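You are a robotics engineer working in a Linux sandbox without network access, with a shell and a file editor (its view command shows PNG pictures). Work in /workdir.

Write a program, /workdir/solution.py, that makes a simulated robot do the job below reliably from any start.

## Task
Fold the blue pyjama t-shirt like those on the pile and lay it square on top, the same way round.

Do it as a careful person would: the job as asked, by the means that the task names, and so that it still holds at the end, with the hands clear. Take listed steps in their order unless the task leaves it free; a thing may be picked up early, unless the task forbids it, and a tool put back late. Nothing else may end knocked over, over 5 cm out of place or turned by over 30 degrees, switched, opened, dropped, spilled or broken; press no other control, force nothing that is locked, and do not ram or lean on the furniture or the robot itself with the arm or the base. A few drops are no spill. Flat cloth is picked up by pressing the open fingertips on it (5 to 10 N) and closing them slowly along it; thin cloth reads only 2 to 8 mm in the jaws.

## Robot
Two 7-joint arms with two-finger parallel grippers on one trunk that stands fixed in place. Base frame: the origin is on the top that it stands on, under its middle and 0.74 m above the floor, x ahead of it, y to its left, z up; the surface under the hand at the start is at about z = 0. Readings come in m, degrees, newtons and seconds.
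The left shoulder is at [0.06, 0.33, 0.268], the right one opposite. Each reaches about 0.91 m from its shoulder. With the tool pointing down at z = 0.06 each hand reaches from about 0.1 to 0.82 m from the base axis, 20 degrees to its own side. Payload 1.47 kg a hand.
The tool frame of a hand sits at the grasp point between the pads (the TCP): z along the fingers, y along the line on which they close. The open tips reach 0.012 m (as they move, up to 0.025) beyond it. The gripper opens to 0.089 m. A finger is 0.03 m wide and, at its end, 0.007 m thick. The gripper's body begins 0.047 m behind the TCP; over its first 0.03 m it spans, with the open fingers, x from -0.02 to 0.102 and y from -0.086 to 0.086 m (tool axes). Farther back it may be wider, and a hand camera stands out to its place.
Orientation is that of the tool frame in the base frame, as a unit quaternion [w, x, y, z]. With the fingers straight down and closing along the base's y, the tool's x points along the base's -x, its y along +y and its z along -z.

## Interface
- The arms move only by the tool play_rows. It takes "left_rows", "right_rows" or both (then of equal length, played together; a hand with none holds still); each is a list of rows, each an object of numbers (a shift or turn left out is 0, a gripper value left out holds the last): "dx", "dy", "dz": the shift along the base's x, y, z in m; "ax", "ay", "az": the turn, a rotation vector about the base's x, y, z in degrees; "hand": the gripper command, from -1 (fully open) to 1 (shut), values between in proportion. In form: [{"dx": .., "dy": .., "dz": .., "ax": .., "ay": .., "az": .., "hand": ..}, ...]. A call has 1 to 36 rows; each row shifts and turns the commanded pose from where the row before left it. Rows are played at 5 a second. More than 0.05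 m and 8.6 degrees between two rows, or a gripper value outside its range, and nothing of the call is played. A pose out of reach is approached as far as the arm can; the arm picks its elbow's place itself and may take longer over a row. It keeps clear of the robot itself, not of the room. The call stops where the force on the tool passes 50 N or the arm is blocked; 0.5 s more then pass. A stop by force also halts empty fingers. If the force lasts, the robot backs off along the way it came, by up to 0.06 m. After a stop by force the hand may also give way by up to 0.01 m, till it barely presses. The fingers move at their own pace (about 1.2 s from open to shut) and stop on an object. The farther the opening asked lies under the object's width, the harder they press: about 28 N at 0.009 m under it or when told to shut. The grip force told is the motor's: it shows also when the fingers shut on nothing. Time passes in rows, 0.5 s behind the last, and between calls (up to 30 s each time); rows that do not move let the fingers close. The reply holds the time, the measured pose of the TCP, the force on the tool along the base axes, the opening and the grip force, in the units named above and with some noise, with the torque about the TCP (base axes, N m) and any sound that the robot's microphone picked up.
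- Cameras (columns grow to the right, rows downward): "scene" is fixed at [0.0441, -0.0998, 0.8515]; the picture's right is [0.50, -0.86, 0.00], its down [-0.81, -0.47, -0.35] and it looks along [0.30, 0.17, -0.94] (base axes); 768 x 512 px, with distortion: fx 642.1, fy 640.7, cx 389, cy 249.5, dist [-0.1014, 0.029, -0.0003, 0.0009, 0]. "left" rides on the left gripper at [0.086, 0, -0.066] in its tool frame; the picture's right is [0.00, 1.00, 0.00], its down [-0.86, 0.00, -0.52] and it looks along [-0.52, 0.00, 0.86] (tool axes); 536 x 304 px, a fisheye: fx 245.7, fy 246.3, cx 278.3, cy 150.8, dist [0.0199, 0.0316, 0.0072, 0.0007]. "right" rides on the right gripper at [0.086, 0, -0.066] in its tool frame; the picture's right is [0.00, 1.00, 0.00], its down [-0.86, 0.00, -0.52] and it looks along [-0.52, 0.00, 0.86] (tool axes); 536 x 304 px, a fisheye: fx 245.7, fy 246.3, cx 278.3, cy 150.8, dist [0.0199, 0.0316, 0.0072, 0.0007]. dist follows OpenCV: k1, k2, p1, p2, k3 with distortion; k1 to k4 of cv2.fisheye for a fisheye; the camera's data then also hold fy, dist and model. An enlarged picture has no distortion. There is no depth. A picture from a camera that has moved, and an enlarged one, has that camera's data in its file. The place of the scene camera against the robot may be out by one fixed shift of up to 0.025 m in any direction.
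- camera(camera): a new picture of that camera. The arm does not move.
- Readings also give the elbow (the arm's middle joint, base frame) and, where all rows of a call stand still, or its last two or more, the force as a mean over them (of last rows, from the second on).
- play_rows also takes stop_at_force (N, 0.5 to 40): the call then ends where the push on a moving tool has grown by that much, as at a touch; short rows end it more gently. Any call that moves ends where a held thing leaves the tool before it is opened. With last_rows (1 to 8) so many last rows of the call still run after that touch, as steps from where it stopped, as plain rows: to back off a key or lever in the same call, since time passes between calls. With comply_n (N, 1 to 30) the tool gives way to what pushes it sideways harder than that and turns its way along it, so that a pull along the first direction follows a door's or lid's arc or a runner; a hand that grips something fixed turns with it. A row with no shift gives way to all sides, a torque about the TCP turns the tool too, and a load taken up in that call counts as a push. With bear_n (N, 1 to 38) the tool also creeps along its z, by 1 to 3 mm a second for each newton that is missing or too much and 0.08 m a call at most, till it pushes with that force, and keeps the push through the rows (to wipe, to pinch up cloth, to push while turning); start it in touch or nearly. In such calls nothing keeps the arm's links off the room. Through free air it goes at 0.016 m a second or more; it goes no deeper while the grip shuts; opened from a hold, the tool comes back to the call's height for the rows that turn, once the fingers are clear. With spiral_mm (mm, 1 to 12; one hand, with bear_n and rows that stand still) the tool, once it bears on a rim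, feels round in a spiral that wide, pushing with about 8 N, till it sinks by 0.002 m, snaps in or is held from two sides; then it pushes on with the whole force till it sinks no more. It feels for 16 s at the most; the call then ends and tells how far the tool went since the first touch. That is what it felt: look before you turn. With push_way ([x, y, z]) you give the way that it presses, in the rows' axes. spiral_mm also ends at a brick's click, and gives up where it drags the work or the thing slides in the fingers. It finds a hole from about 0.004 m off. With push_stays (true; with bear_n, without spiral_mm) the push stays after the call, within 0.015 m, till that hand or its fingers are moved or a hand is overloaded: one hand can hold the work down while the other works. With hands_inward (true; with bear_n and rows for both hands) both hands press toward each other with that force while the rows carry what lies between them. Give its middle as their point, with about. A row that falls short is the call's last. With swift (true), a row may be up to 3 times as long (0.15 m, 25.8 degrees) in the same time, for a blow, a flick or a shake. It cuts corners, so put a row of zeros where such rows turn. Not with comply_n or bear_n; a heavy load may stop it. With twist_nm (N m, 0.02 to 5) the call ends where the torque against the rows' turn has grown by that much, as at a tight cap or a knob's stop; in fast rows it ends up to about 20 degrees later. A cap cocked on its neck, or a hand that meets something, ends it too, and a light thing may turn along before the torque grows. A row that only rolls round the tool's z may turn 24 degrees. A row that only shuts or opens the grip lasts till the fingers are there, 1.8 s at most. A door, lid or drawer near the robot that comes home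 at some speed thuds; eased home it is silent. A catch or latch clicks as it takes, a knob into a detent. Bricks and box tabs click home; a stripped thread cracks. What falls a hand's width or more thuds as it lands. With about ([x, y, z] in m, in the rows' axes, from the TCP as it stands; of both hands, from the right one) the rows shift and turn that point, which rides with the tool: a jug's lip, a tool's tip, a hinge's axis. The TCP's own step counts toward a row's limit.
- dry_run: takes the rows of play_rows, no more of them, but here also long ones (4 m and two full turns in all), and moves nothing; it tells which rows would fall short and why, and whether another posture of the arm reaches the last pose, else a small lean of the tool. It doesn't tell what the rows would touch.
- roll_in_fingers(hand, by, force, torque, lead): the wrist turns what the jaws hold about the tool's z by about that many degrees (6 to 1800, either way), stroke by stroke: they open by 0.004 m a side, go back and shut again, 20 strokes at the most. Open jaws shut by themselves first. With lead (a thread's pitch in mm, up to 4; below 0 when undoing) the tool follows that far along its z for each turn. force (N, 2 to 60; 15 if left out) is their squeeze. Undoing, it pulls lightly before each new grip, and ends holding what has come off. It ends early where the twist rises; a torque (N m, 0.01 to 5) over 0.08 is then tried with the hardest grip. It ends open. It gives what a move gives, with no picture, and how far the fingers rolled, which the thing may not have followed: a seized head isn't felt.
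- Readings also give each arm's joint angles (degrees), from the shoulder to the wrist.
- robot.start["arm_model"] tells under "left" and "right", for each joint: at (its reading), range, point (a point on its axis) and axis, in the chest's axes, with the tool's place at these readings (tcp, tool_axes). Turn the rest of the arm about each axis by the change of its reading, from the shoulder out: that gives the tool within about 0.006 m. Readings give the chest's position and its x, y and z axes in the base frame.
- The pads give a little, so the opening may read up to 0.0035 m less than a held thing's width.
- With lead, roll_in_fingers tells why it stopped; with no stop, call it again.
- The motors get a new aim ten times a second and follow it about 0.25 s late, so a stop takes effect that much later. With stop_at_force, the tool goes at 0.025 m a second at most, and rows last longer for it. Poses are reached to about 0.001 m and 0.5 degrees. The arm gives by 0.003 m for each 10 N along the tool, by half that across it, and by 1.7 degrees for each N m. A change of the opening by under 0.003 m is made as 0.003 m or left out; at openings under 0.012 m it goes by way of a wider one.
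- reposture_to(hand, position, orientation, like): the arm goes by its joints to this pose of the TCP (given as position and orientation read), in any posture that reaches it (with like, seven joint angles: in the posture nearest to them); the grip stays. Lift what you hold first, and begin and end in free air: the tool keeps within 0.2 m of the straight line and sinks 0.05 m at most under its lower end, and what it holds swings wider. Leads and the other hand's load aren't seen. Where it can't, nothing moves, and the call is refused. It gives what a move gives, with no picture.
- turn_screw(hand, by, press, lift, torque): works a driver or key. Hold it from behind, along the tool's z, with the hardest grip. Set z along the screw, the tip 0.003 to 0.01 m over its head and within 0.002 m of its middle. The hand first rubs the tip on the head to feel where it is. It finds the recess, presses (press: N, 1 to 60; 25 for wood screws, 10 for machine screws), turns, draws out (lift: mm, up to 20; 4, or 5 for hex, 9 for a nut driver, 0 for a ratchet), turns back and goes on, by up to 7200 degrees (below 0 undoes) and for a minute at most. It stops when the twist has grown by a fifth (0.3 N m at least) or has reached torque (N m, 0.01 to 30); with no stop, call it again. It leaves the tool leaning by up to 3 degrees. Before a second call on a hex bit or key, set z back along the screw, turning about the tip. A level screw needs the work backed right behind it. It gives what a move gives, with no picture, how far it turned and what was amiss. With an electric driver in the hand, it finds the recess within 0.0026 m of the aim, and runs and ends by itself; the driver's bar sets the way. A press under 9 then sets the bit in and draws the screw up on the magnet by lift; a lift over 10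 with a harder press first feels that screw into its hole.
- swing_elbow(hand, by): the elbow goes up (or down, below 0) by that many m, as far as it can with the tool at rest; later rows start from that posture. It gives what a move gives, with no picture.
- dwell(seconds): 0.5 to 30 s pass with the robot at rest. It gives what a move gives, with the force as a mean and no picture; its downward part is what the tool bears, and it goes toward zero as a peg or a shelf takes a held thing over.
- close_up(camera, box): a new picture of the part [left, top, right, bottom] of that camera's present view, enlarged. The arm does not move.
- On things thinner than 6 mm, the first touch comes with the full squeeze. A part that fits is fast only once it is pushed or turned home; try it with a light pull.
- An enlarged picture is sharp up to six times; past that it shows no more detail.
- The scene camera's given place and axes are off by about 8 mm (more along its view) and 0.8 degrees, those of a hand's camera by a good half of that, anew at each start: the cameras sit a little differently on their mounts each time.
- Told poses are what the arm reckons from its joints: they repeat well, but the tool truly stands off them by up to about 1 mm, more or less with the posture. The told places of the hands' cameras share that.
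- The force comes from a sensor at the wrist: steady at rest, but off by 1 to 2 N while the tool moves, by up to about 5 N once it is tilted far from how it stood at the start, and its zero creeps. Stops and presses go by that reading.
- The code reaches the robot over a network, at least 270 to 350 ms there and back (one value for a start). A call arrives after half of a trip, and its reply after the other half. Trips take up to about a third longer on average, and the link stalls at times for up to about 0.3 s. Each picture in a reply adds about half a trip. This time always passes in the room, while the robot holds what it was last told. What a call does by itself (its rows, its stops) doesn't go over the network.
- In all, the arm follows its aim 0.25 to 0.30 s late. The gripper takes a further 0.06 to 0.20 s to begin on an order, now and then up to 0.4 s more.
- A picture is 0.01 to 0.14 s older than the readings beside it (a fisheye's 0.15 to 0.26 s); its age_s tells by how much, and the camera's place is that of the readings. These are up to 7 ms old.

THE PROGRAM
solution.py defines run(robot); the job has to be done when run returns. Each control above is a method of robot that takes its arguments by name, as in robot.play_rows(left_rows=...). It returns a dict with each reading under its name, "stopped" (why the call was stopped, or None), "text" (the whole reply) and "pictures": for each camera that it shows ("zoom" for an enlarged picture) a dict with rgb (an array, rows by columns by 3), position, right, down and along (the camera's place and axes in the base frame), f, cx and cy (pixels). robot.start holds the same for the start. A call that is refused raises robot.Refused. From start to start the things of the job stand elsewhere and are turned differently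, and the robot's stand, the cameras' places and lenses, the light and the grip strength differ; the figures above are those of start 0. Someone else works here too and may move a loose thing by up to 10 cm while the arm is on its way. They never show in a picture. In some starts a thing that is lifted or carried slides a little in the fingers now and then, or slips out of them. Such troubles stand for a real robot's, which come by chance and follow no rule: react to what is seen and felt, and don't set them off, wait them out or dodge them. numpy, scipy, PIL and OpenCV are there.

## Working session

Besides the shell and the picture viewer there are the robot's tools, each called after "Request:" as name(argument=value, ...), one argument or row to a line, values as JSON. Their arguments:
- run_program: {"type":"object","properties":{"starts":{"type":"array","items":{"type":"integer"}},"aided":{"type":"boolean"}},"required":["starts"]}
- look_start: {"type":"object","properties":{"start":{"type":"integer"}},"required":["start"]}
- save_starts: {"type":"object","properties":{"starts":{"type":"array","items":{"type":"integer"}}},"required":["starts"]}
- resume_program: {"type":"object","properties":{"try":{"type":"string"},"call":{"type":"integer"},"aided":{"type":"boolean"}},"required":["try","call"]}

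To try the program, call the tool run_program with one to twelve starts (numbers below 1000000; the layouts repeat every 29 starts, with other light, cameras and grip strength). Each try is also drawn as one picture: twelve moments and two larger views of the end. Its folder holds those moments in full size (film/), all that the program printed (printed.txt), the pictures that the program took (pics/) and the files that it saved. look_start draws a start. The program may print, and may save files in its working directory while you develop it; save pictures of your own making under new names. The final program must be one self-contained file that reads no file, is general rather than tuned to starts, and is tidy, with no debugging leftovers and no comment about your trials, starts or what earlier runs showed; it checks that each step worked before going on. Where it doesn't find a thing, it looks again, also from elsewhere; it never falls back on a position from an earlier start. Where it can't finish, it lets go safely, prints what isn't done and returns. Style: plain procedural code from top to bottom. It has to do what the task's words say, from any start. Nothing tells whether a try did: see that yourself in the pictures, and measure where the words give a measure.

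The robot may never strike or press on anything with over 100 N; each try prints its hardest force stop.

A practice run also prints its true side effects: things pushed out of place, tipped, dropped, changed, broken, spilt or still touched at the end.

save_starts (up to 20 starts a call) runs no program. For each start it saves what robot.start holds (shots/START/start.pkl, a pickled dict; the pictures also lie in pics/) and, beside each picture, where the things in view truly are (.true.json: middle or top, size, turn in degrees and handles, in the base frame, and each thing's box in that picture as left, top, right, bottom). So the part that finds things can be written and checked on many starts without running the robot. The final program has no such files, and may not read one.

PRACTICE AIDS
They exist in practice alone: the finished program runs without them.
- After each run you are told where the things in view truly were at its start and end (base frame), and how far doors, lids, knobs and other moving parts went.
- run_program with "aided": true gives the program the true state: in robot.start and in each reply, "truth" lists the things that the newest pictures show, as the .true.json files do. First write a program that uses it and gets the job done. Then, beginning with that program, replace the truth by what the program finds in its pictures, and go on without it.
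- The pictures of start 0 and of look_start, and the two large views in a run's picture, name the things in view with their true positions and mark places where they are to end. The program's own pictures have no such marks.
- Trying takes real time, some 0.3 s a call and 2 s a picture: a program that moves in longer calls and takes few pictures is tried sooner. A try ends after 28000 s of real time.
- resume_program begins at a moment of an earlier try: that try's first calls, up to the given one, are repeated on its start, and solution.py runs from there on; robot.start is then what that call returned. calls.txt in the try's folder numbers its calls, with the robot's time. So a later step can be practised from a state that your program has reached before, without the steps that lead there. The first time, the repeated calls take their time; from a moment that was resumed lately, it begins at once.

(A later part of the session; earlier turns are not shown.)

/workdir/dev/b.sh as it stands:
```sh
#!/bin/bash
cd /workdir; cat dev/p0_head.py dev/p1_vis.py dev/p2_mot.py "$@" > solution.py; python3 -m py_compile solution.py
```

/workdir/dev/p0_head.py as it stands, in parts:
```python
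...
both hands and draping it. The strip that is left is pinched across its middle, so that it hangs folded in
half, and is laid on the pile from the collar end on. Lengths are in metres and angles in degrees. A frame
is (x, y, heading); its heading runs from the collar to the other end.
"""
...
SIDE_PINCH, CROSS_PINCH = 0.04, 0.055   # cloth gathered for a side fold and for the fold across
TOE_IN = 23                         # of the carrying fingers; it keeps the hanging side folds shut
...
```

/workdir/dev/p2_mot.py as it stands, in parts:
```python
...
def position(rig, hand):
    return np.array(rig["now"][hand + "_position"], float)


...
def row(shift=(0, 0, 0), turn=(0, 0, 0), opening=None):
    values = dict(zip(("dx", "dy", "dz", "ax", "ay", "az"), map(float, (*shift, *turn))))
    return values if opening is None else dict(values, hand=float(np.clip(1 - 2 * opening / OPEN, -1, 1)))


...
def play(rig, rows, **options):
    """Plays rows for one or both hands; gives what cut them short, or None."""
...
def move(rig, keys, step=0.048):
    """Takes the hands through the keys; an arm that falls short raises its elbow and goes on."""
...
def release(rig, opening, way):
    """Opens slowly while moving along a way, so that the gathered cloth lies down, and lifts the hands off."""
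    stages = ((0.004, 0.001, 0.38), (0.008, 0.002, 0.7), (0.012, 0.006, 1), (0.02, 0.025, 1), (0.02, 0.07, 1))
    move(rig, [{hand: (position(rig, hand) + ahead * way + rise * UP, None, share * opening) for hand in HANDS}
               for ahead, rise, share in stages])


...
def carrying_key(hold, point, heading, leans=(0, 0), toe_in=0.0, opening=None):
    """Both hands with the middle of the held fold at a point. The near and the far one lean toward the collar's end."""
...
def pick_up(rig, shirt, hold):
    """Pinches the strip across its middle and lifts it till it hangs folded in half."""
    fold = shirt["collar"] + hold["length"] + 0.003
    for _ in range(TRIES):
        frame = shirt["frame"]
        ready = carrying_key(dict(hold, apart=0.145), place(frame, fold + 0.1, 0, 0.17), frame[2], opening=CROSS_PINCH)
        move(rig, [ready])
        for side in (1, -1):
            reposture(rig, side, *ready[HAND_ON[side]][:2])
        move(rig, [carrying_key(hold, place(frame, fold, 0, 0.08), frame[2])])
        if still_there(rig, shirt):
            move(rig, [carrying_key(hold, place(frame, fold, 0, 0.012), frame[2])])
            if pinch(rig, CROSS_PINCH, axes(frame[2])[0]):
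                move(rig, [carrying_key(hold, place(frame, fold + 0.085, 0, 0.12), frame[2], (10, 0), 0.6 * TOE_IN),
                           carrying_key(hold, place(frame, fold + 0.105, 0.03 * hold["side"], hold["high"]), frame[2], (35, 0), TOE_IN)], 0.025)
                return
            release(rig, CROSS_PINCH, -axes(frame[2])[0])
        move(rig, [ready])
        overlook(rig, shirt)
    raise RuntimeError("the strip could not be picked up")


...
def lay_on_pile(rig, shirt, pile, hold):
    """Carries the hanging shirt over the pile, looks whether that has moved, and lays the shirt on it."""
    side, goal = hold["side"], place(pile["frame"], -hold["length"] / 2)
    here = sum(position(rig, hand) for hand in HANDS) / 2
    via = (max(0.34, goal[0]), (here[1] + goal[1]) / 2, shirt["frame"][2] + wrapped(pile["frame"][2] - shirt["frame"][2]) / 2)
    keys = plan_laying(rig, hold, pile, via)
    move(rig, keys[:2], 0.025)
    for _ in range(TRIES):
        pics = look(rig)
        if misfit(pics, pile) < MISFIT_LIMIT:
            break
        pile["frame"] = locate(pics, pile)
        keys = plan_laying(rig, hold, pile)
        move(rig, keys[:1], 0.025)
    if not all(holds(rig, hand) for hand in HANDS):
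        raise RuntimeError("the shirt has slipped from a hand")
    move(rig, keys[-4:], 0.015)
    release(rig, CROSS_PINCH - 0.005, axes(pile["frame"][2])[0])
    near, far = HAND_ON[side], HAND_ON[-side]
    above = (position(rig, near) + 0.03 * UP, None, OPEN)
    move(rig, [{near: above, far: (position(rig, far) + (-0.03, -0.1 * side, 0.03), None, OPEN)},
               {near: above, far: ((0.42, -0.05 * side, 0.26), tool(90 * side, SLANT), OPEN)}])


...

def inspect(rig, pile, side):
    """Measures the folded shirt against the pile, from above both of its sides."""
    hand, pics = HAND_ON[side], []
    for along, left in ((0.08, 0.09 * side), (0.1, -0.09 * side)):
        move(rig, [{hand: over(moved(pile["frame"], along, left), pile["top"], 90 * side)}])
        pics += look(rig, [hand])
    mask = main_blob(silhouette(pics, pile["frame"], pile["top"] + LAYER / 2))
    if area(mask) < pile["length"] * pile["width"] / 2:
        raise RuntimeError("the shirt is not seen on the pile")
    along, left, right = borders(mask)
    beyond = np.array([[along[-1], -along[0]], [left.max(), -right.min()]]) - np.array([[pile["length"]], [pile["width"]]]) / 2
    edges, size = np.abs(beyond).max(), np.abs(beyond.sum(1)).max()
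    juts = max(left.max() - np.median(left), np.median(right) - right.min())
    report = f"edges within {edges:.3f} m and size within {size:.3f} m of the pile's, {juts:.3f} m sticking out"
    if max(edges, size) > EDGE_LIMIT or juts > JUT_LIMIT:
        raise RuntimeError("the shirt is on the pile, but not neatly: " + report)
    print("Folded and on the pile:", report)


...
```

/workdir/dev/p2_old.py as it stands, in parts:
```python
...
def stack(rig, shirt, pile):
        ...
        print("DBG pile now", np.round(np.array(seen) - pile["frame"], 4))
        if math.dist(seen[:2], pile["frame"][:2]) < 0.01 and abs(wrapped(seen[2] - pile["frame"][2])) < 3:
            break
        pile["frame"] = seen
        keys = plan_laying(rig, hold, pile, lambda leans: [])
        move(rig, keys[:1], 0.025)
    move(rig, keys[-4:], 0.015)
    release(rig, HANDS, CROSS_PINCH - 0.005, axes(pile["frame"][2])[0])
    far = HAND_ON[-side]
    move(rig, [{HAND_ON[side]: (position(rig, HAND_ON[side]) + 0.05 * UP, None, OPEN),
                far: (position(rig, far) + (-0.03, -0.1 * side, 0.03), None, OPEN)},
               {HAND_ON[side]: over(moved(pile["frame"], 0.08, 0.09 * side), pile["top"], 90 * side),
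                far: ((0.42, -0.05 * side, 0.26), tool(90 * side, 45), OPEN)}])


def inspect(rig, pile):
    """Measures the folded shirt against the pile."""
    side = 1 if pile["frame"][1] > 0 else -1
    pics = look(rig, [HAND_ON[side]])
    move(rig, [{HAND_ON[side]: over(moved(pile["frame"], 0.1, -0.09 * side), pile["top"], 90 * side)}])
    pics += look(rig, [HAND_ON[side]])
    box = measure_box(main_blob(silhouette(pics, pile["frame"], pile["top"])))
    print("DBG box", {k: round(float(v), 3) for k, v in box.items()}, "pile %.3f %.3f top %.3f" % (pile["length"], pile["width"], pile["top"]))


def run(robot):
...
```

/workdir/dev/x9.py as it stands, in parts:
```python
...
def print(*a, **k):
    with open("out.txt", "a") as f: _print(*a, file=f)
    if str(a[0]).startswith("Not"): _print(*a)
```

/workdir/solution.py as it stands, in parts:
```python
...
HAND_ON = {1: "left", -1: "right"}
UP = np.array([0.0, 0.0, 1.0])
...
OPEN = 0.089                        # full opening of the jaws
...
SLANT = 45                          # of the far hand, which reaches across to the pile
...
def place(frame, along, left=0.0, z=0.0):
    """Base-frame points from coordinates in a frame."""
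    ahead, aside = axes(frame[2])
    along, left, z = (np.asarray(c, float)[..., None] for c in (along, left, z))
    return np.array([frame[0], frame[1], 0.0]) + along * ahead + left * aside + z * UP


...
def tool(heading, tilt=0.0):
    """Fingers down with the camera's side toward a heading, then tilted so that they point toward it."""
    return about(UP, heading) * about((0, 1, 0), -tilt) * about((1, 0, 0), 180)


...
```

Request:
run_program(
  starts=[12,13,14,15,16,17,18,19,20,23,24,25],
  aided=true,
)

```text
start 12: the program ran to its end; ended at 151 s after 82 calls; force stops 0; side effects: none; picture: runs/021_start12/film.png
truly, at the start (base frame, m): blue pyjama t-shirt middle [0.284, -0.05, 0.002], its own corners (two of the hem, then the upper outer ends) [[0.526, -0.2, 0.002], [0.503, 0.132, 0.002], [0.152, 0.193, 0.003], [0.187, -0.31, 0.003]], the middle of its top edge [0.081, -0.065, 0.002], 100% lying open; folded yellow t-shirt middle [0.302, 0.351, 0.052], turned 120.0 degrees; folded green t-shirt middle [0.296, 0.359, 0.031], turned 121.0 degrees; folded grey t-shirt middle [0.294, 0.351, 0.01], turned 118.0 degrees
truly, at the end (base frame, m): blue pyjama t-shirt middle [0.309, 0.357, 0.075], its own corners (two of the hem, then the upper outer ends) [[0.242, 0.275, 0.069], [0.22, 0.321, 0.073], [0.289, 0.331, 0.074], [0.248, 0.372, 0.09]], the middle of its top edge [0.216, 0.303, 0.064], 28% lying open; folded yellow t-shirt middle [0.302, 0.351, 0.052], turned 120.0 degrees; folded green t-shirt middle [0.296, 0.359, 0.031], turned 121.0 degrees; folded grey t-shirt middle [0.294, 0.351, 0.01], turned 118.0 degrees

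start 13: the program ran to its end; ended at 146 s after 80 calls; force stops 0; side effects: none; picture: runs/021_start13/film.png
truly, at the start (base frame, m): blue pyjama t-shirt middle [0.284, -0.05, 0.002], its own corners (two of the hem, then the upper outer ends) [[0.526, -0.2, 0.002], [0.503, 0.132, 0.002], [0.152, 0.193, 0.003], [0.187, -0.31, 0.003]], the middle of its top edge [0.081, -0.065, 0.002], 100% lying open; folded yellow t-shirt middle [0.304, 0.353, 0.052], turned 86.0 degrees; folded green t-shirt middle [0.301, 0.362, 0.031], turned 87.0 degrees; folded grey t-shirt middle [0.296, 0.359, 0.01], turned 85.0 degrees
truly, at the end (base frame, m): blue pyjama t-shirt middle [0.318, 0.354, 0.075], its own corners (two of the hem, then the upper outer ends) [[0.223, 0.331, 0.071], [0.245, 0.372, 0.072], [0.284, 0.34, 0.067], [0.267, 0.391, 0.086]], the middle of its top edge [0.203, 0.357, 0.064], 28% lying open; folded yellow t-shirt middle [0.304, 0.353, 0.052], turned 86.0 degrees; folded green t-shirt middle [0.301, 0.362, 0.031], turned 87.0 degrees; folded grey t-shirt middle [0.296, 0.359, 0.01], turned 85.0 degrees

start 14: the program ran to its end; ended at 154 s after 81 calls; force stops 0; side effects: none; picture: runs/021_start14/film.png
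truly, at the start (base frame, m): blue pyjama t-shirt middle [0.284, -0.05, 0.002], its own corners (two of the hem, then the upper outer ends) [[0.526, -0.2, 0.002], [0.503, 0.132, 0.002], [0.152, 0.193, 0.003], [0.187, -0.31, 0.003]], the middle of its top edge [0.081, -0.065, 0.002], 100% lying open; folded yellow t-shirt middle [0.286, 0.419, 0.052], turned 61.0 degrees
truly, at the end (base frame, m): blue pyjama t-shirt middle [0.296, 0.413, 0.075], its own corners (two of the hem, then the upper outer ends) [[0.227, 0.431, 0.07], [0.247, 0.462, 0.072], [0.274, 0.434, 0.08], [0.252, 0.463, 0.086]], the middle of its top edge [0.2, 0.465, 0.064], 29% lying open; folded yellow t-shirt middle [0.286, 0.419, 0.052], turned 61.0 degrees; folded green t-shirt middle [0.289, 0.423, 0.031], turned 62.0 degrees; folded grey t-shirt middle [0.281, 0.421, 0.01], turned 59.0 degrees

start 15: the program ran to its end; ended at 148 s after 80 calls; force stops 0; side effects: none; picture: runs/021_start15/film.png
truly, at the start (base frame, m): blue pyjama t-shirt middle [0.284, -0.05, 0.002], its own corners (two of the hem, then the upper outer ends) [[0.526, -0.2, 0.002], [0.503, 0.132, 0.002], [0.152, 0.193, 0.003], [0.187, -0.31, 0.003]], the middle of its top edge [0.081, -0.065, 0.002], 100% lying open; folded yellow t-shirt middle [0.275, 0.375, 0.052], turned 107.0 degrees; folded green t-shirt middle [0.269, 0.38, 0.031], turned 108.0 degrees; folded grey t-shirt middle [0.265, 0.37, 0.01], turned 105.0 degrees
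truly, at the end (base frame, m): blue pyjama t-shirt middle [0.282, 0.379, 0.074], its own corners (two of the hem, then the upper outer ends) [[0.201, 0.327, 0.078], [0.199, 0.391, 0.076], [0.242, 0.346, 0.068], [0.226, 0.389, 0.086]], the middle of its top edge [0.183, 0.343, 0.064], 29% lying open; folded yellow t-shirt middle [0.276, 0.375, 0.052], turned 107.0 degrees; folded green t-shirt middle [0.269, 0.38, 0.031], turned 108.0 degrees; folded grey t-shirt middle [0.265, 0.37, 0.01], turned 105.0 degrees

start 16: the program ran to its end; ended at 155 s after 83 calls; force stops 0; side effects: none; picture: runs/021_start16/film.png
truly, at the start (base frame, m): blue pyjama t-shirt middle [0.284, -0.05, 0.002], its own corners (two of the hem, then the upper outer ends) [[0.526, -0.2, 0.002], [0.503, 0.132, 0.002], [0.152, 0.193, 0.003], [0.187, -0.31, 0.003]], the middle of its top edge [0.081, -0.065, 0.002], 100% lying open; folded yellow t-shirt middle [0.358, 0.4, 0.052], turned 113.0 degrees; folded green t-shirt middle [0.352, 0.409, 0.031], turned 114.0 degrees; folded grey t-shirt middle [0.349, 0.4, 0.01], turned 112.0 degrees
truly, at the end (base frame, m): blue pyjama t-shirt middle [0.37, 0.406, 0.075], its own corners (two of the hem, then the upper outer ends) [[0.285, 0.348, 0.073], [0.281, 0.38, 0.069], [0.343, 0.386, 0.068], [0.314, 0.421, 0.081]], the middle of its top edge [0.269, 0.362, 0.066], 28% lying open; folded yellow t-shirt middle [0.358, 0.401, 0.052], turned 113.0 degrees; folded green t-shirt middle [0.352, 0.409, 0.031], turned 114.0 degrees; folded grey t-shirt middle [0.349, 0.4, 0.01], turned 112.0 degrees

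start 17: the program ran to its end; ended at 150 s after 80 calls; force stops 0; side effects: none; picture: runs/021_start17/film.png
truly, at the start (base frame, m): blue pyjama t-shirt middle [0.284, -0.05, 0.002], its own corners (two of the hem, then the upper outer ends) [[0.526, -0.2, 0.002], [0.503, 0.132, 0.002], [0.152, 0.193, 0.003], [0.187, -0.31, 0.003]], the middle of its top edge [0.081, -0.065, 0.002], 100% lying open; folded yellow t-shirt middle [0.277, 0.426, 0.052], turned 82.0 degrees; folded green t-shirt middle [0.274, 0.438, 0.031], turned 83.0 degrees; folded grey t-shirt middle [0.268, 0.435, 0.01], turned 80.0 degrees
truly, at the end (base frame, m): blue pyjama t-shirt middle [0.29, 0.424, 0.076], its own corners (two of the hem, then the upper outer ends) [[0.183, 0.389, 0.069], [0.223, 0.464, 0.082], [0.244, 0.403, 0.069], [0.237, 0.455, 0.091]], the middle of its top edge [0.185, 0.44, 0.065], 28% lying open; folded yellow t-shirt middle [0.277, 0.426, 0.052], turned 82.0 degrees; folded green t-shirt middle [0.274, 0.438, 0.031], turned 83.0 degrees; folded grey t-shirt middle [0.268, 0.435, 0.01], turned 80.0 degrees

start 18: the program ran to its end; ended at 145 s after 82 calls; force stops 0; side effects: none; picture: runs/021_start18/film.png
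truly, at the start (base frame, m): blue pyjama t-shirt middle [0.284, -0.05, 0.002], its own corners (two of the hem, then the upper outer ends) [[0.526, -0.2, 0.002], [0.503, 0.132, 0.002], [0.152, 0.193, 0.003], [0.187, -0.31, 0.003]], the middle of its top edge [0.081, -0.065, 0.002], 100% lying open; folded yellow t-shirt middle [0.331, 0.43, 0.052], turned 106.0 degrees
truly, at the end (base frame, m): blue pyjama t-shirt middle [0.337, 0.433, 0.074], its own corners (two of the hem, then the upper outer ends) [[0.259, 0.355, 0.069], [0.244, 0.432, 0.077], [0.288, 0.398, 0.07], [0.281, 0.435, 0.082]], the middle of its top edge [0.235, 0.404, 0.064], 30% lying open; folded yellow t-shirt middle [0.331, 0.43, 0.052], turned 106.0 degrees; folded green t-shirt middle [0.325, 0.434, 0.031], turned 107.0 degrees; folded grey t-shirt middle [0.321, 0.425, 0.01], turned 105.0 degrees

start 19: the program ran to its end; ended at 151 s after 80 calls; force stops 0; side effects: none; picture: runs/021_start19/film.png
truly, at the start (base frame, m): blue pyjama t-shirt middle [0.284, -0.05, 0.002], its own corners (two of the hem, then the upper outer ends) [[0.526, -0.2, 0.002], [0.503, 0.132, 0.002], [0.152, 0.193, 0.003], [0.187, -0.31, 0.003]], the middle of its top edge [0.081, -0.065, 0.002], 100% lying open; folded yellow t-shirt middle [0.33, 0.331, 0.052], turned 83.0 degrees; folded green t-shirt middle [0.327, 0.343, 0.031], turned 84.0 degrees; folded grey t-shirt middle [0.322, 0.339, 0.01], turned 81.0 degrees
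truly, at the end (base frame, m): blue pyjama t-shirt middle [0.34, 0.326, 0.075], its own corners (two of the hem, then the upper outer ends) [[0.244, 0.32, 0.075], [0.276, 0.341, 0.076], [0.297, 0.322, 0.07], [0.264, 0.343, 0.085]], the middle of its top edge [0.23, 0.338, 0.069], 29% lying open; folded yellow t-shirt middle [0.33, 0.331, 0.052], turned 83.0 degrees; folded green t-shirt middle [0.327, 0.343, 0.031], turned 84.0 degrees; folded grey t-shirt middle [0.322, 0.339, 0.01], turned 81.0 degrees

start 20: the program ran to its end; ended at 158 s after 80 calls; force stops 0; side effects: none; picture: runs/021_start20/film.png
truly, at the start (base frame, m): blue pyjama t-shirt middle [0.284, -0.05, 0.002], its own corners (two of the hem, then the upper outer ends) [[0.526, -0.2, 0.002], [0.503, 0.132, 0.002], [0.152, 0.193, 0.003], [0.187, -0.31, 0.003]], the middle of its top edge [0.081, -0.065, 0.002], 100% lying open; folded yellow t-shirt middle [0.383, 0.34, 0.052], turned 102.0 degrees; folded green t-shirt middle [0.376, 0.341, 0.031], turned 103.0 degrees; folded grey t-shirt middle [0.372, 0.334, 0.01], turned 100.0 degrees
truly, at the end (base frame, m): blue pyjama t-shirt middle [0.391, 0.343, 0.076], its own corners (two of the hem, then the upper outer ends) [[0.309, 0.294, 0.079], [0.307, 0.343, 0.071], [0.354, 0.313, 0.073], [0.323, 0.365, 0.086]], the middle of its top edge [0.285, 0.332, 0.064], 28% lying open; folded yellow t-shirt middle [0.383, 0.34, 0.052], turned 102.0 degrees; folded green t-shirt middle [0.376, 0.341, 0.031], turned 103.0 degrees; folded grey t-shirt middle [0.372, 0.334, 0.01], turned 100.0 degrees

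start 23: the program ran to its end; ended at 156 s after 82 calls; force stops 0; side effects: none; picture: runs/021_start23/film.png
truly, at the start (base frame, m): blue pyjama t-shirt middle [0.284, -0.05, 0.002], its own corners (two of the hem, then the upper outer ends) [[0.526, -0.2, 0.002], [0.503, 0.132, 0.002], [0.152, 0.193, 0.003], [0.187, -0.31, 0.003]], the middle of its top edge [0.081, -0.065, 0.002], 100% lying open; folded yellow t-shirt middle [0.391, 0.348, 0.052], turned 107.0 degrees; folded green t-shirt middle [0.384, 0.353, 0.031], turned 108.0 degrees; folded grey t-shirt middle [0.381, 0.344, 0.01], turned 106.0 degrees
truly, at the end (base frame, m): blue pyjama t-shirt middle [0.404, 0.352, 0.075], its own corners (two of the hem, then the upper outer ends) [[0.322, 0.3, 0.066], [0.32, 0.326, 0.074], [0.372, 0.334, 0.068], [0.35, 0.376, 0.085]], the middle of its top edge [0.304, 0.32, 0.064], 28% lying open; folded yellow t-shirt middle [0.391, 0.348, 0.052], turned 107.0 degrees; folded green t-shirt middle [0.384, 0.353, 0.031], turned 108.0 degrees; folded grey t-shirt middle [0.381, 0.344, 0.01], turned 106.0 degrees

start 24: the program ran to its end; ended at 143 s after 80 calls; force stops 0; side effects: none; picture: runs/021_start24/film.png
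truly, at the start (base frame, m): blue pyjama t-shirt middle [0.284, -0.05, 0.002], its own corners (two of the hem, then the upper outer ends) [[0.526, -0.2, 0.002], [0.503, 0.132, 0.002], [0.152, 0.193, 0.003], [0.187, -0.31, 0.003]], the middle of its top edge [0.081, -0.065, 0.002], 100% lying open; folded yellow t-shirt middle [0.322, 0.43, 0.052], turned 70.0 degrees; folded green t-shirt middle [0.323, 0.439, 0.031], turned 71.0 degrees; folded grey t-shirt middle [0.316, 0.433, 0.01], turned 68.0 degrees
truly, at the end (base frame, m): blue pyjama t-shirt middle [0.336, 0.427, 0.076], its own corners (two of the hem, then the upper outer ends) [[0.252, 0.442, 0.076], [0.279, 0.468, 0.072], [0.293, 0.427, 0.067], [0.292, 0.469, 0.09]], the middle of its top edge [0.24, 0.47, 0.064], 28% lying open; folded yellow t-shirt middle [0.322, 0.43, 0.052], turned 70.0 degrees; folded green t-shirt middle [0.323, 0.439, 0.031], turned 71.0 degrees; folded grey t-shirt middle [0.316, 0.433, 0.01], turned 68.0 degrees

start 25: the program ran to its end; ended at 150 s after 82 calls; force stops 0; side effects: none; picture: runs/021_start25/film.png
truly, at the start (base frame, m): blue pyjama t-shirt middle [0.284, -0.05, 0.002], its own corners (two of the hem, then the upper outer ends) [[0.527, -0.2, 0.002], [0.503, 0.132, 0.002], [0.152, 0.193, 0.003], [0.187, -0.31, 0.003]], the middle of its top edge [0.081, -0.065, 0.002], 100% lying open; folded yellow t-shirt middle [0.354, 0.322, 0.052], turned 119.0 degrees; folded green t-shirt middle [0.348, 0.331, 0.031], turned 120.0 degrees; folded grey t-shirt middle [0.346, 0.323, 0.01], turned 117.0 degrees
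truly, at the end (base frame, m): blue pyjama t-shirt middle [0.368, 0.329, 0.075], its own corners (two of the hem, then the upper outer ends) [[0.308, 0.232, 0.072], [0.297, 0.298, 0.081], [0.339, 0.304, 0.071], [0.305, 0.333, 0.087]], the middle of its top edge [0.269, 0.27, 0.064], 29% lying open; folded yellow t-shirt middle [0.354, 0.322, 0.052], turned 119.0 degrees; folded green t-shirt middle [0.348, 0.331, 0.031], turned 120.0 degrees; folded grey t-shirt middle [0.346, 0.323, 0.01], turned 117.0 degrees
```

```bash
cd /workdir; for s in 12 15 18 24 13 16 19 25 14 17 20 23; do echo "== $s $(head -1 runs/021_start$s/out.txt)"; tail -n +2 runs/021_start$s/out.txt | tr -s ' ' | sed 's/Folded and on the pile: edges within/E/; s/ m and size within/ S/; s/ m of the pile.s,/ J/; s/ m sticking out//' | paste - - - ; python3 - <<P
import re
L=open('runs/021_start$s/log.txt').read().splitlines()
e=[float(x) for l in L[-16:] for x in re.findall(r' e\[ ?(-?[\d.]+)',l)]
print('   elbow',min(e),'pats',[re.search(r'l p\[.*? ([\d.]+) *\] w.*?F\[.*?([-\d.]+)\]',l).groups() for l in L[-16:] if ' None ' not in l])
P
done
```

```text
== 12 V 0 piletop 0.057
 L [95 95 93 93 91 89] R [97 99 95 91 85 87] max 95 99 ends -112 110	E 0.006 S 0.007 J 0.009	 true top 0.099 z 0.077
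 L [95 93 93 93 91 89] R [95 99 97 91 85 89] max 95 101 ends -110 116	E 0.008 S 0.009 J 0.012	 true top 0.095 z 0.075
   elbow -0.06 pats [('0.087', '2.2'), ('0.086', '1.9'), ('0.09', '2.1'), ('0.085', '2.1')]
== 15 V 0 piletop 0.061
 L [101 101 101 97 91 87] R [ 99 101 99 93 89 89] max 103 101 ends -114 112	E 0.009 S 0.015 J 0.008	 true top 0.098 z 0.077
 L [105 107 107 101 95 91] R [ 99 101 101 93 89 89] max 107 103 ends -114 114	E 0.012 S 0.021 J 0.010	 true top 0.094 z 0.074
   elbow -0.07 pats [('0.085', '1.9'), ('0.086', '1.9'), ('0.085', '2.7'), ('0.084', '2.2')]
== 18 V 0 piletop 0.061
 L [105 103 97 97 95 89] R [ 95 107 101 93 89 89] max 105 107 ends -114 110	Bad the shirt is on the pile, but not neatly: edges within 0.011 S 0.021 J 0.016	 true top 0.098 z 0.077
 L [107 105 101 99 97 89] R [ 93 107 103 97 91 89] max 107 107 ends -114 114	E 0.011 S 0.023 J 0.012	 true top 0.093 z 0.074
   elbow -0.01 pats [('0.085', '2.4'), ('0.087', '1.7'), ('0.085', '1.7'), ('0.084', '2.0')]
== 24 V 0 piletop 0.061
 L [93 97 93 91 91 89] R [91 95 91 89 83 85] max 99 95 ends -112 118	E 0.005 S 0.003 J 0.008	 true top 0.106 z 0.079
 L [81 99 97 95 93 91] R [87 93 93 89 83 87] max 101 95 ends -108 118	E 0.009 S 0.007 J 0.008	 true top 0.101 z 0.076
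   elbow -0.04 pats [('0.087', '2.4'), ('0.086', '2.0'), ('0.088', '2.2'), ('0.085', '2.7')]
== 13 V 1 piletop 0.059
 L [89 93 93 91 89 91] R [ 95 101 99 93 87 89] max 93 101 ends -114 114	E 0.007 S 0.005 J 0.010	 true top 0.102 z 0.078
 L [95 97 95 93 89 89] R [ 95 101 99 91 89 89] max 97 101 ends -114 118	E 0.007 S 0.009 J 0.010	 true top 0.095 z 0.075
   elbow -0.12 pats [('0.086', '2.3'), ('0.084', '2.8'), ('0.085', '2.4'), ('0.088', '1.3')]
== 16 V 1 piletop 0.062
 L [79 97 97 97 91 89] R [89 95 95 91 87 85] max 97 95 ends -106 112	E 0.008 S 0.009 J 0.006	 true top 0.099 z 0.078
 L [77 99 99 97 95 89] R [87 97 95 89 87 85] max 99 97 ends -106 116	E 0.008 S 0.007 J 0.008	 true top 0.094 z 0.075
   elbow -0.04 pats [('0.085', '2.1'), ('0.085', '2.0'), ('0.085', '2.9'), ('0.086', '2.5')]
== 19 V 1 piletop 0.059
 L [93 93 91 91 91 89] R [ 99 107 107 97 87 83] max 95 107 ends -114 114	E 0.012 S 0.013 J 0.012	 true top 0.102 z 0.078
 L [95 95 95 93 91 89] R [ 99 105 105 97 87 85] max 95 107 ends -112 118	E 0.012 S 0.013 J 0.012	 true top 0.098 z 0.075
   elbow -0.09 pats [('0.085', '2.5'), ('0.085', '2.3'), ('0.085', '2.7'), ('0.087', '2.4')]
== 25 V 1 piletop 0.062
 L [91 93 91 91 91 91] R [101 101 97 91 89 85] max 93 103 ends -112 116	E 0.009 S 0.007 J 0.012	 true top 0.102 z 0.078
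 L [93 93 93 93 91 91] R [99 99 95 89 87 85] max 95 99 ends -112 118	E 0.005 S 0.005 J 0.010	 true top 0.097 z 0.075
   elbow -0.05 pats [('0.087', '2.6'), ('0.086', '3.0'), ('0.085', '2.8'), ('0.085', '2.9')]
== 14 V 2 piletop 0.057
 L [93 95 95 93 91 91] R [ 97 101 101 93 87 85] max 95 103 ends -122 112	E 0.007 S 0.005 J 0.012	 true top 0.102 z 0.078
 L [93 95 97 95 93 93] R [ 95 101 101 95 89 87] max 97 103 ends -116 116	E 0.007 S 0.007 J 0.010	 true top 0.101 z 0.075
   elbow -0.09 pats [('0.085', '2.0'), ('0.085', '2.4'), ('0.086', '1.4'), ('0.084', '2.3')]
== 17 V 2 piletop 0.059
 L [95 97 97 93 91 89] R [ 89 103 101 91 89 89] max 99 105 ends -110 118	Bad the shirt is on the pile, but not neatly: edges within 0.009 S 0.011 J 0.016	 true top 0.105 z 0.078
 L [ 97 101 101 97 91 91] R [ 91 101 99 91 89 89] max 103 103 ends -108 120	E 0.010 S 0.013 J 0.012	 true top 0.101 z 0.076
   elbow -0.09 pats [('0.084', '2.5'), ('0.084', '2.2'), ('0.09', '2.8'), ('0.084', '1.7')]
== 20 V 2 piletop 0.061
 L [97 99 97 95 93 89] R [95 93 89 83 83 85] max 99 97 ends -116 116	E 0.005 S 0.007 J 0.012	 true top 0.101 z 0.078
 L [ 97 101 101 97 93 91] R [95 93 91 85 83 85] max 101 97 ends -110 118	E 0.007 S 0.009 J 0.012	 true top 0.1 z 0.076
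   elbow 0.03 pats [('0.085', '1.8'), ('0.085', '1.7'), ('0.086', '2.6'), ('0.085', '1.9')]
== 23 V 2 piletop 0.062
 L [85 89 91 89 91 93] R [ 97 101 99 93 89 87] max 93 101 ends -108 114	E 0.007 S 0.007 J 0.009	 true top 0.099 z 0.077
 L [71 91 93 95 93 95] R [93 99 97 93 89 87] max 95 101 ends -104 120	E 0.010 S 0.007 J 0.008	 true top 0.098 z 0.075
   elbow 0.04 pats [('0.085', '1.9'), ('0.086', '1.9'), ('0.088', '0.9'), ('0.085', '1.9')]
```

```bash
cd /workdir; for s in 13 15; do echo == $s; tail -20 runs/021_start$s/log.txt | sed 's/ | .*//; s/^\([0-9.]*\) .* l p/\1 p/; s/ w.* q/ q/' | tr -s ' '; done
```

```text
== 13
100.9 p[0.213 0.429 0.306] q[-11 -14 -11 124 -7 122 56] e[0.04 0.34 0.56]
107.0 p[0.406 0.425 0.104] q[-12 12 -11 124 14 74 54] e[0.17 0.36 0.54]
109.9 p[0.426 0.425 0.174] q[-11 9 -11 115 13 85 57] e[0.15 0.36 0.55]
112.3 p[0.426 0.425 0.204] q[-11 7 -11 112 12 90 58] e[0.14 0.36 0.55]
114.3 p[0.365 0.387 0.318] q[ -2 -22 6 124 -19 93 92] e[-0. 0.32 0.56]
117.2 p[0.378 0.207 0.318] q[ 6 -8 22 110 -10 101 114] e[0.06 0.31 0.57]
122.1 p[0.396 0.35 0.109] q[ 11 -15 -15 154 -6 41 -1] e[0.04 0.35 0.56]
124.2 p[0.397 0.35 0.086] q[ 11 -11 -15 155 -5 36 -2] e[0.06 0.35 0.57]
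125.5 p[0.394 0.352 0.138] q[ 10 -19 -14 152 -6 47 -1] e[0.01 0.35 0.56]
126.7 p[0.361 0.353 0.109] q[ 9 -22 -14 160 -8 42 -1] e[-0. 0.35 0.56]
129.0 p[0.362 0.352 0.084] q[ 9 -18 -15 161 -8 36 -1] e[0.02 0.35 0.56]
130.2 p[0.359 0.354 0.138] q[ 8 -27 -13 158 -8 49 -1] e[-0.03 0.36 0.55]
131.4 p[0.326 0.354 0.108] q[ 7 -31 -13 166 -10 45 0] e[-0.05 0.35 0.54]
133.6 p[0.326 0.354 0.085] q[ 7 -26 -14 168 -10 38 0] e[-0.02 0.35 0.55]
134.8 p[0.325 0.354 0.138] q[ 6 -36 -12 164 -9 52 0] e[-0.07 0.36 0.54]
136.1 p[0.286 0.357 0.109] q[ 4 -43 -13 173 -11 50 -1] e[-0.1 0.35 0.52]
138.2 p[0.287 0.357 0.088] q[ 3 -39 -13 174 -12 44 -1] e[-0.08 0.35 0.53]
139.4 p[0.285 0.355 0.138] q[ 4 -48 -11 170 -10 58 -1] e[-0.12 0.35 0.5 ]
142.6 p[0.365 0.388 0.319] q[-23 -24 23 125 -13 91 86] e[-0. 0.28 0.55]
144.8 p[0.378 0.206 0.318] q[-16 -10 42 110 -7 100 112] e[0.06 0.29 0.56]
== 15
102.5 p[0.165 0.416 0.306] q[-16 -23 -19 132 -2 124 67] e[-0.01 0.33 0.56]
108.7 p[0.344 0.474 0.106] q[-16 4 -21 134 16 70 58] e[0.12 0.37 0.56]
111.2 p[0.362 0.48 0.176] q[-15 0 -20 126 14 82 62] e[0.1 0.36 0.56]
114.9 p[0.362 0.48 0.206] q[-15 -2 -20 123 13 86 64] e[0.09 0.36 0.56]
117.0 p[0.306 0.43 0.32 ] q[ -7 -34 5 134 -20 93 84] e[-0.06 0.31 0.54]
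119.9 p[0.373 0.266 0.321] q[ -2 -15 22 116 -11 99 106] e[0.03 0.31 0.56]
123.9 p[0.302 0.441 0.11 ] q[-16 -31 -10 166 -7 45 89] e[-0.04 0.31 0.55]
126.2 p[0.302 0.44 0.085] q[-16 -26 -10 168 -7 38 89] e[-0.02 0.32 0.55]
127.4 p[0.301 0.441 0.14 ] q[-16 -36 -9 164 -7 52 88] e[-0.07 0.3 0.54]
129.1 p[0.334 0.337 0.111] q[ -6 -29 5 165 3 44 104] e[-0.04 0.32 0.55]
131.3 p[0.335 0.338 0.086] q[ -6 -24 5 166 3 37 104] e[-0.01 0.32 0.56]
132.6 p[0.333 0.335 0.14 ] q[ -6 -34 5 162 4 51 104] e[-0.06 0.31 0.54]
134.2 p[0.313 0.408 0.11 ] q[-14 -31 -4 166 -3 45 93] e[-0.04 0.31 0.55]
136.4 p[0.314 0.408 0.085] q[-14 -26 -4 168 -3 38 92] e[-0.02 0.31 0.56]
137.7 p[0.311 0.408 0.141] q[-14 -37 -3 164 -2 52 92] e[-0.07 0.3 0.54]
138.9 p[0.324 0.37 0.11 ] q[-10 -30 2 166 1 45 98] e[-0.04 0.31 0.55]
141.2 p[0.324 0.37 0.084] q[-11 -25 2 168 2 38 98] e[-0.01 0.31 0.56]
142.4 p[0.323 0.37 0.14 ] q[-11 -35 2 163 2 52 98] e[-0.06 0.3 0.54]
144.1 p[0.306 0.43 0.321] q[-13 -34 8 134 -18 92 82] e[-0.06 0.3 0.54]
147.0 p[0.372 0.265 0.32 ] q[ -8 -16 28 116 -10 98 104] e[0.03 0.3 0.56]
```

```bash
cd /workdir && python3 - <<'E'
s=open('dev/p2_mot.py').read()
old=s[s.index('    near, far = HAND_ON[side], HAND_ON[-side]\n'):s.index('def inspect(')]
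new='''    far = HAND_ON[-side]
    move(rig, [{far: (position(rig, far) + (-0.03, -0.1 * side, 0.03), None, OPEN)},
               {far: ((0.42, -0.05 * side, 0.26), tool(90 * side, SLANT), OPEN)}])


def pat_flat(rig, pile, side):
    """Presses the open fingertips lightly on the folded shirt, across the half that its fold puffs up."""
    hand, frame = HAND_ON[side], pile["frame"]
    for left in side * np.linspace(0.05, -0.05, 4):
        above, near = ({hand: (place(frame, 0.05, left, pile["top"] + rise), tool(frame[2] + 90 * side), OPEN)} for rise in (0.07, 0.05))
        move(rig, [above, near])
        if not play(rig, {hand: [row(-0.005 * UP)] * 8}, stop_at_force=3):
            raise RuntimeError("the shirt is not felt on the pile")
        move(rig, [above])


'''
s=s.replace(old,new)
open('dev/p2_mot.py','w').write(s)
E
dev/b.sh && tail -75 solution.py && awk 'length>135{print FILENAME": "FNR": "length}' solution.py
```

```text
    for spare in (0.015, 0.0):
        for far_leans in FAR_LEANS:
            if all(in_reach(rig, way(outward, far_leans)) for outward in (spare, 0.0)):
                return way(0.0, far_leans)[:-1]
    raise RuntimeError("the pile is out of reach")


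def lay_on_pile(rig, shirt, pile, hold):
    """Carries the hanging shirt over the pile, looks whether that has moved, and lays the shirt on it."""
    side, goal = hold["side"], place(pile["frame"], -hold["length"] / 2)
    here = sum(position(rig, hand) for hand in HANDS) / 2
    via = (max(0.34, goal[0]), (here[1] + goal[1]) / 2, shirt["frame"][2] + wrapped(pile["frame"][2] - shirt["frame"][2]) / 2)
    keys = plan_laying(rig, hold, pile, via)
    move(rig, keys[:2], 0.025)
    for _ in range(TRIES):
        pics = look(rig)
        if misfit(pics, pile) < MISFIT_LIMIT:
            break
        pile["frame"] = locate(pics, pile)
        keys = plan_laying(rig, hold, pile)
        move(rig, keys[:1], 0.025)
    if not all(holds(rig, hand) for hand in HANDS):
        raise RuntimeError("the shirt has slipped from a hand")
    move(rig, keys[-4:], 0.015)
    release(rig, CROSS_PINCH - 0.005, axes(pile["frame"][2])[0])
    far = HAND_ON[-side]
    move(rig, [{far: (position(rig, far) + (-0.03, -0.1 * side, 0.03), None, OPEN)},
               {far: ((0.42, -0.05 * side, 0.26), tool(90 * side, SLANT), OPEN)}])


def pat_flat(rig, pile, side):
    """Presses the open fingertips lightly on the folded shirt, across the half that its fold puffs up."""
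    hand, frame = HAND_ON[side], pile["frame"]
    for left in side * np.linspace(0.05, -0.05, 4):
        above, near = ({hand: (place(frame, 0.05, left, pile["top"] + rise), tool(frame[2] + 90 * side), OPEN)} for rise in (0.07, 0.05))
        move(rig, [above, near])
        if not play(rig, {hand: [row(-0.005 * UP)] * 8}, stop_at_force=3):
            raise RuntimeError("the shirt is not felt on the pile")
        move(rig, [above])


def inspect(rig, pile, side):
    """Measures the folded shirt against the pile, from above both of its sides."""
    hand, pics = HAND_ON[side], []
    for along, left in ((0.08, 0.09 * side), (0.1, -0.09 * side)):
        move(rig, [{hand: over(moved(pile["frame"], along, left), pile["top"], 90 * side)}])
        pics += look(rig, [hand])
    mask = main_blob(silhouette(pics, pile["frame"], pile["top"] + LAYER / 2))
    if area(mask) < pile["length"] * pile["width"] / 2:
        raise RuntimeError("the shirt is not seen on the pile")
    along, left, right = borders(mask)
    beyond = np.array([[along[-1], -along[0]], [left.max(), -right.min()]]) - np.array([[pile["length"]], [pile["width"]]]) / 2
    edges, size = np.abs(beyond).max(), np.abs(beyond.sum(1)).max()
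    juts = max(left.max() - np.median(left), np.median(right) - right.min())
    report = f"edges within {edges:.3f} m and size within {size:.3f} m of the pile's, {juts:.3f} m sticking out"
    if max(edges, size) > EDGE_LIMIT or juts > JUT_LIMIT:
        raise RuntimeError("the shirt is on the pile, but not neatly: " + report)
    print("Folded and on the pile:", report)


def run(robot):
    rig = dict(robot=robot, now=robot.start)
    try:
        shirt, pile = survey(rig)
        for side in (1, -1):
            fold_side(rig, shirt, pile, side)
        length = max(pile["length"] - 0.003, (shirt["hem"] - shirt["collar"]) / 2)
        hold = dict(side=1 if pile["frame"][1] > 0 else -1, apart=pile["width"] / 2 - 0.03, length=length, high=pile["top"] + length)
        pick_up(rig, shirt, hold)
        lay_on_pile(rig, shirt, pile, hold)
        pat_flat(rig, pile, hold["side"])
        inspect(rig, pile, hold["side"])
    except (RuntimeError, robot.Refused) as trouble:
        print("Not done:", trouble)
        let_go(rig)
solution.py: 674: 144
solution.py: 734: 137
```

```bash
cd /workdir && python3 - <<'E'
s=open('dev/p2_mot.py').read()
old=s[s.index('                move(rig, [carrying_key(hold, place(frame, fold + 0.085'):s.index('                return\n            release(rig, CROSS_PINCH')]
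new='''                half, hanging = place(frame, fold + 0.085, 0, 0.12), place(frame, fold + 0.105, 0.03 * hold["side"], hold["high"])
                move(rig, [carrying_key(hold, half, frame[2], (10, 0), 0.6 * TOE_IN),
                           carrying_key(hold, hanging, frame[2], (35, 0), TOE_IN)], 0.025)
'''
s=s.replace(old,new)
s=s.replace('''    hand, frame = HAND_ON[side], pile["frame"]
    for left in side * np.linspace(0.05, -0.05, 4):
        above, near = ({hand: (place(frame, 0.05, left, pile["top"] + rise), tool(frame[2] + 90 * side), OPEN)} for rise in (0.07, 0.05))
''','''    hand, turn = HAND_ON[side], tool(pile["frame"][2] + 90 * side)
    for left in side * np.linspace(0.05, -0.05, 4):
        above, near = ({hand: (place(pile["frame"], 0.05, left, pile["top"] + rise), turn, OPEN)} for rise in (0.07, 0.05))
''')
open('dev/p2_mot.py','w').write(s)
h=open('dev/p0_head.py').read()
h=h.replace('''half, and is laid on the pile from the collar end on. Lengths are in metres and angles in degrees. A frame
is (x, y, heading); its heading runs from the collar to the other end.''','''half, laid on the pile from the collar end on, patted flat and measured. Lengths are in metres and angles in
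degrees. A frame is (x, y, heading); its heading runs from the collar to the other end.''')
open('dev/p0_head.py','w').write(h)
E
dev/b.sh && head -8 solution.py && awk 'length>132{print FILENAME": "FNR": "length}' solution.py; python3 -m pyflakes solution.py 2>&1 | head
```

```text
"""Folds the blue t-shirt like those on the pile and lays it square on top of them.

The hand cameras measure the shirt and the pile. Each side is folded under by pinching its fold line with
both hands and draping it. The strip that is left is pinched across its middle, so that it hangs folded in
half, laid on the pile from the collar end on, patted flat and measured. Lengths are in metres and angles in
degrees. A frame is (x, y, heading); its heading runs from the collar to the other end.
"""
import math
solution.py: 768: 133
python3.13: No module named pyflakes
```

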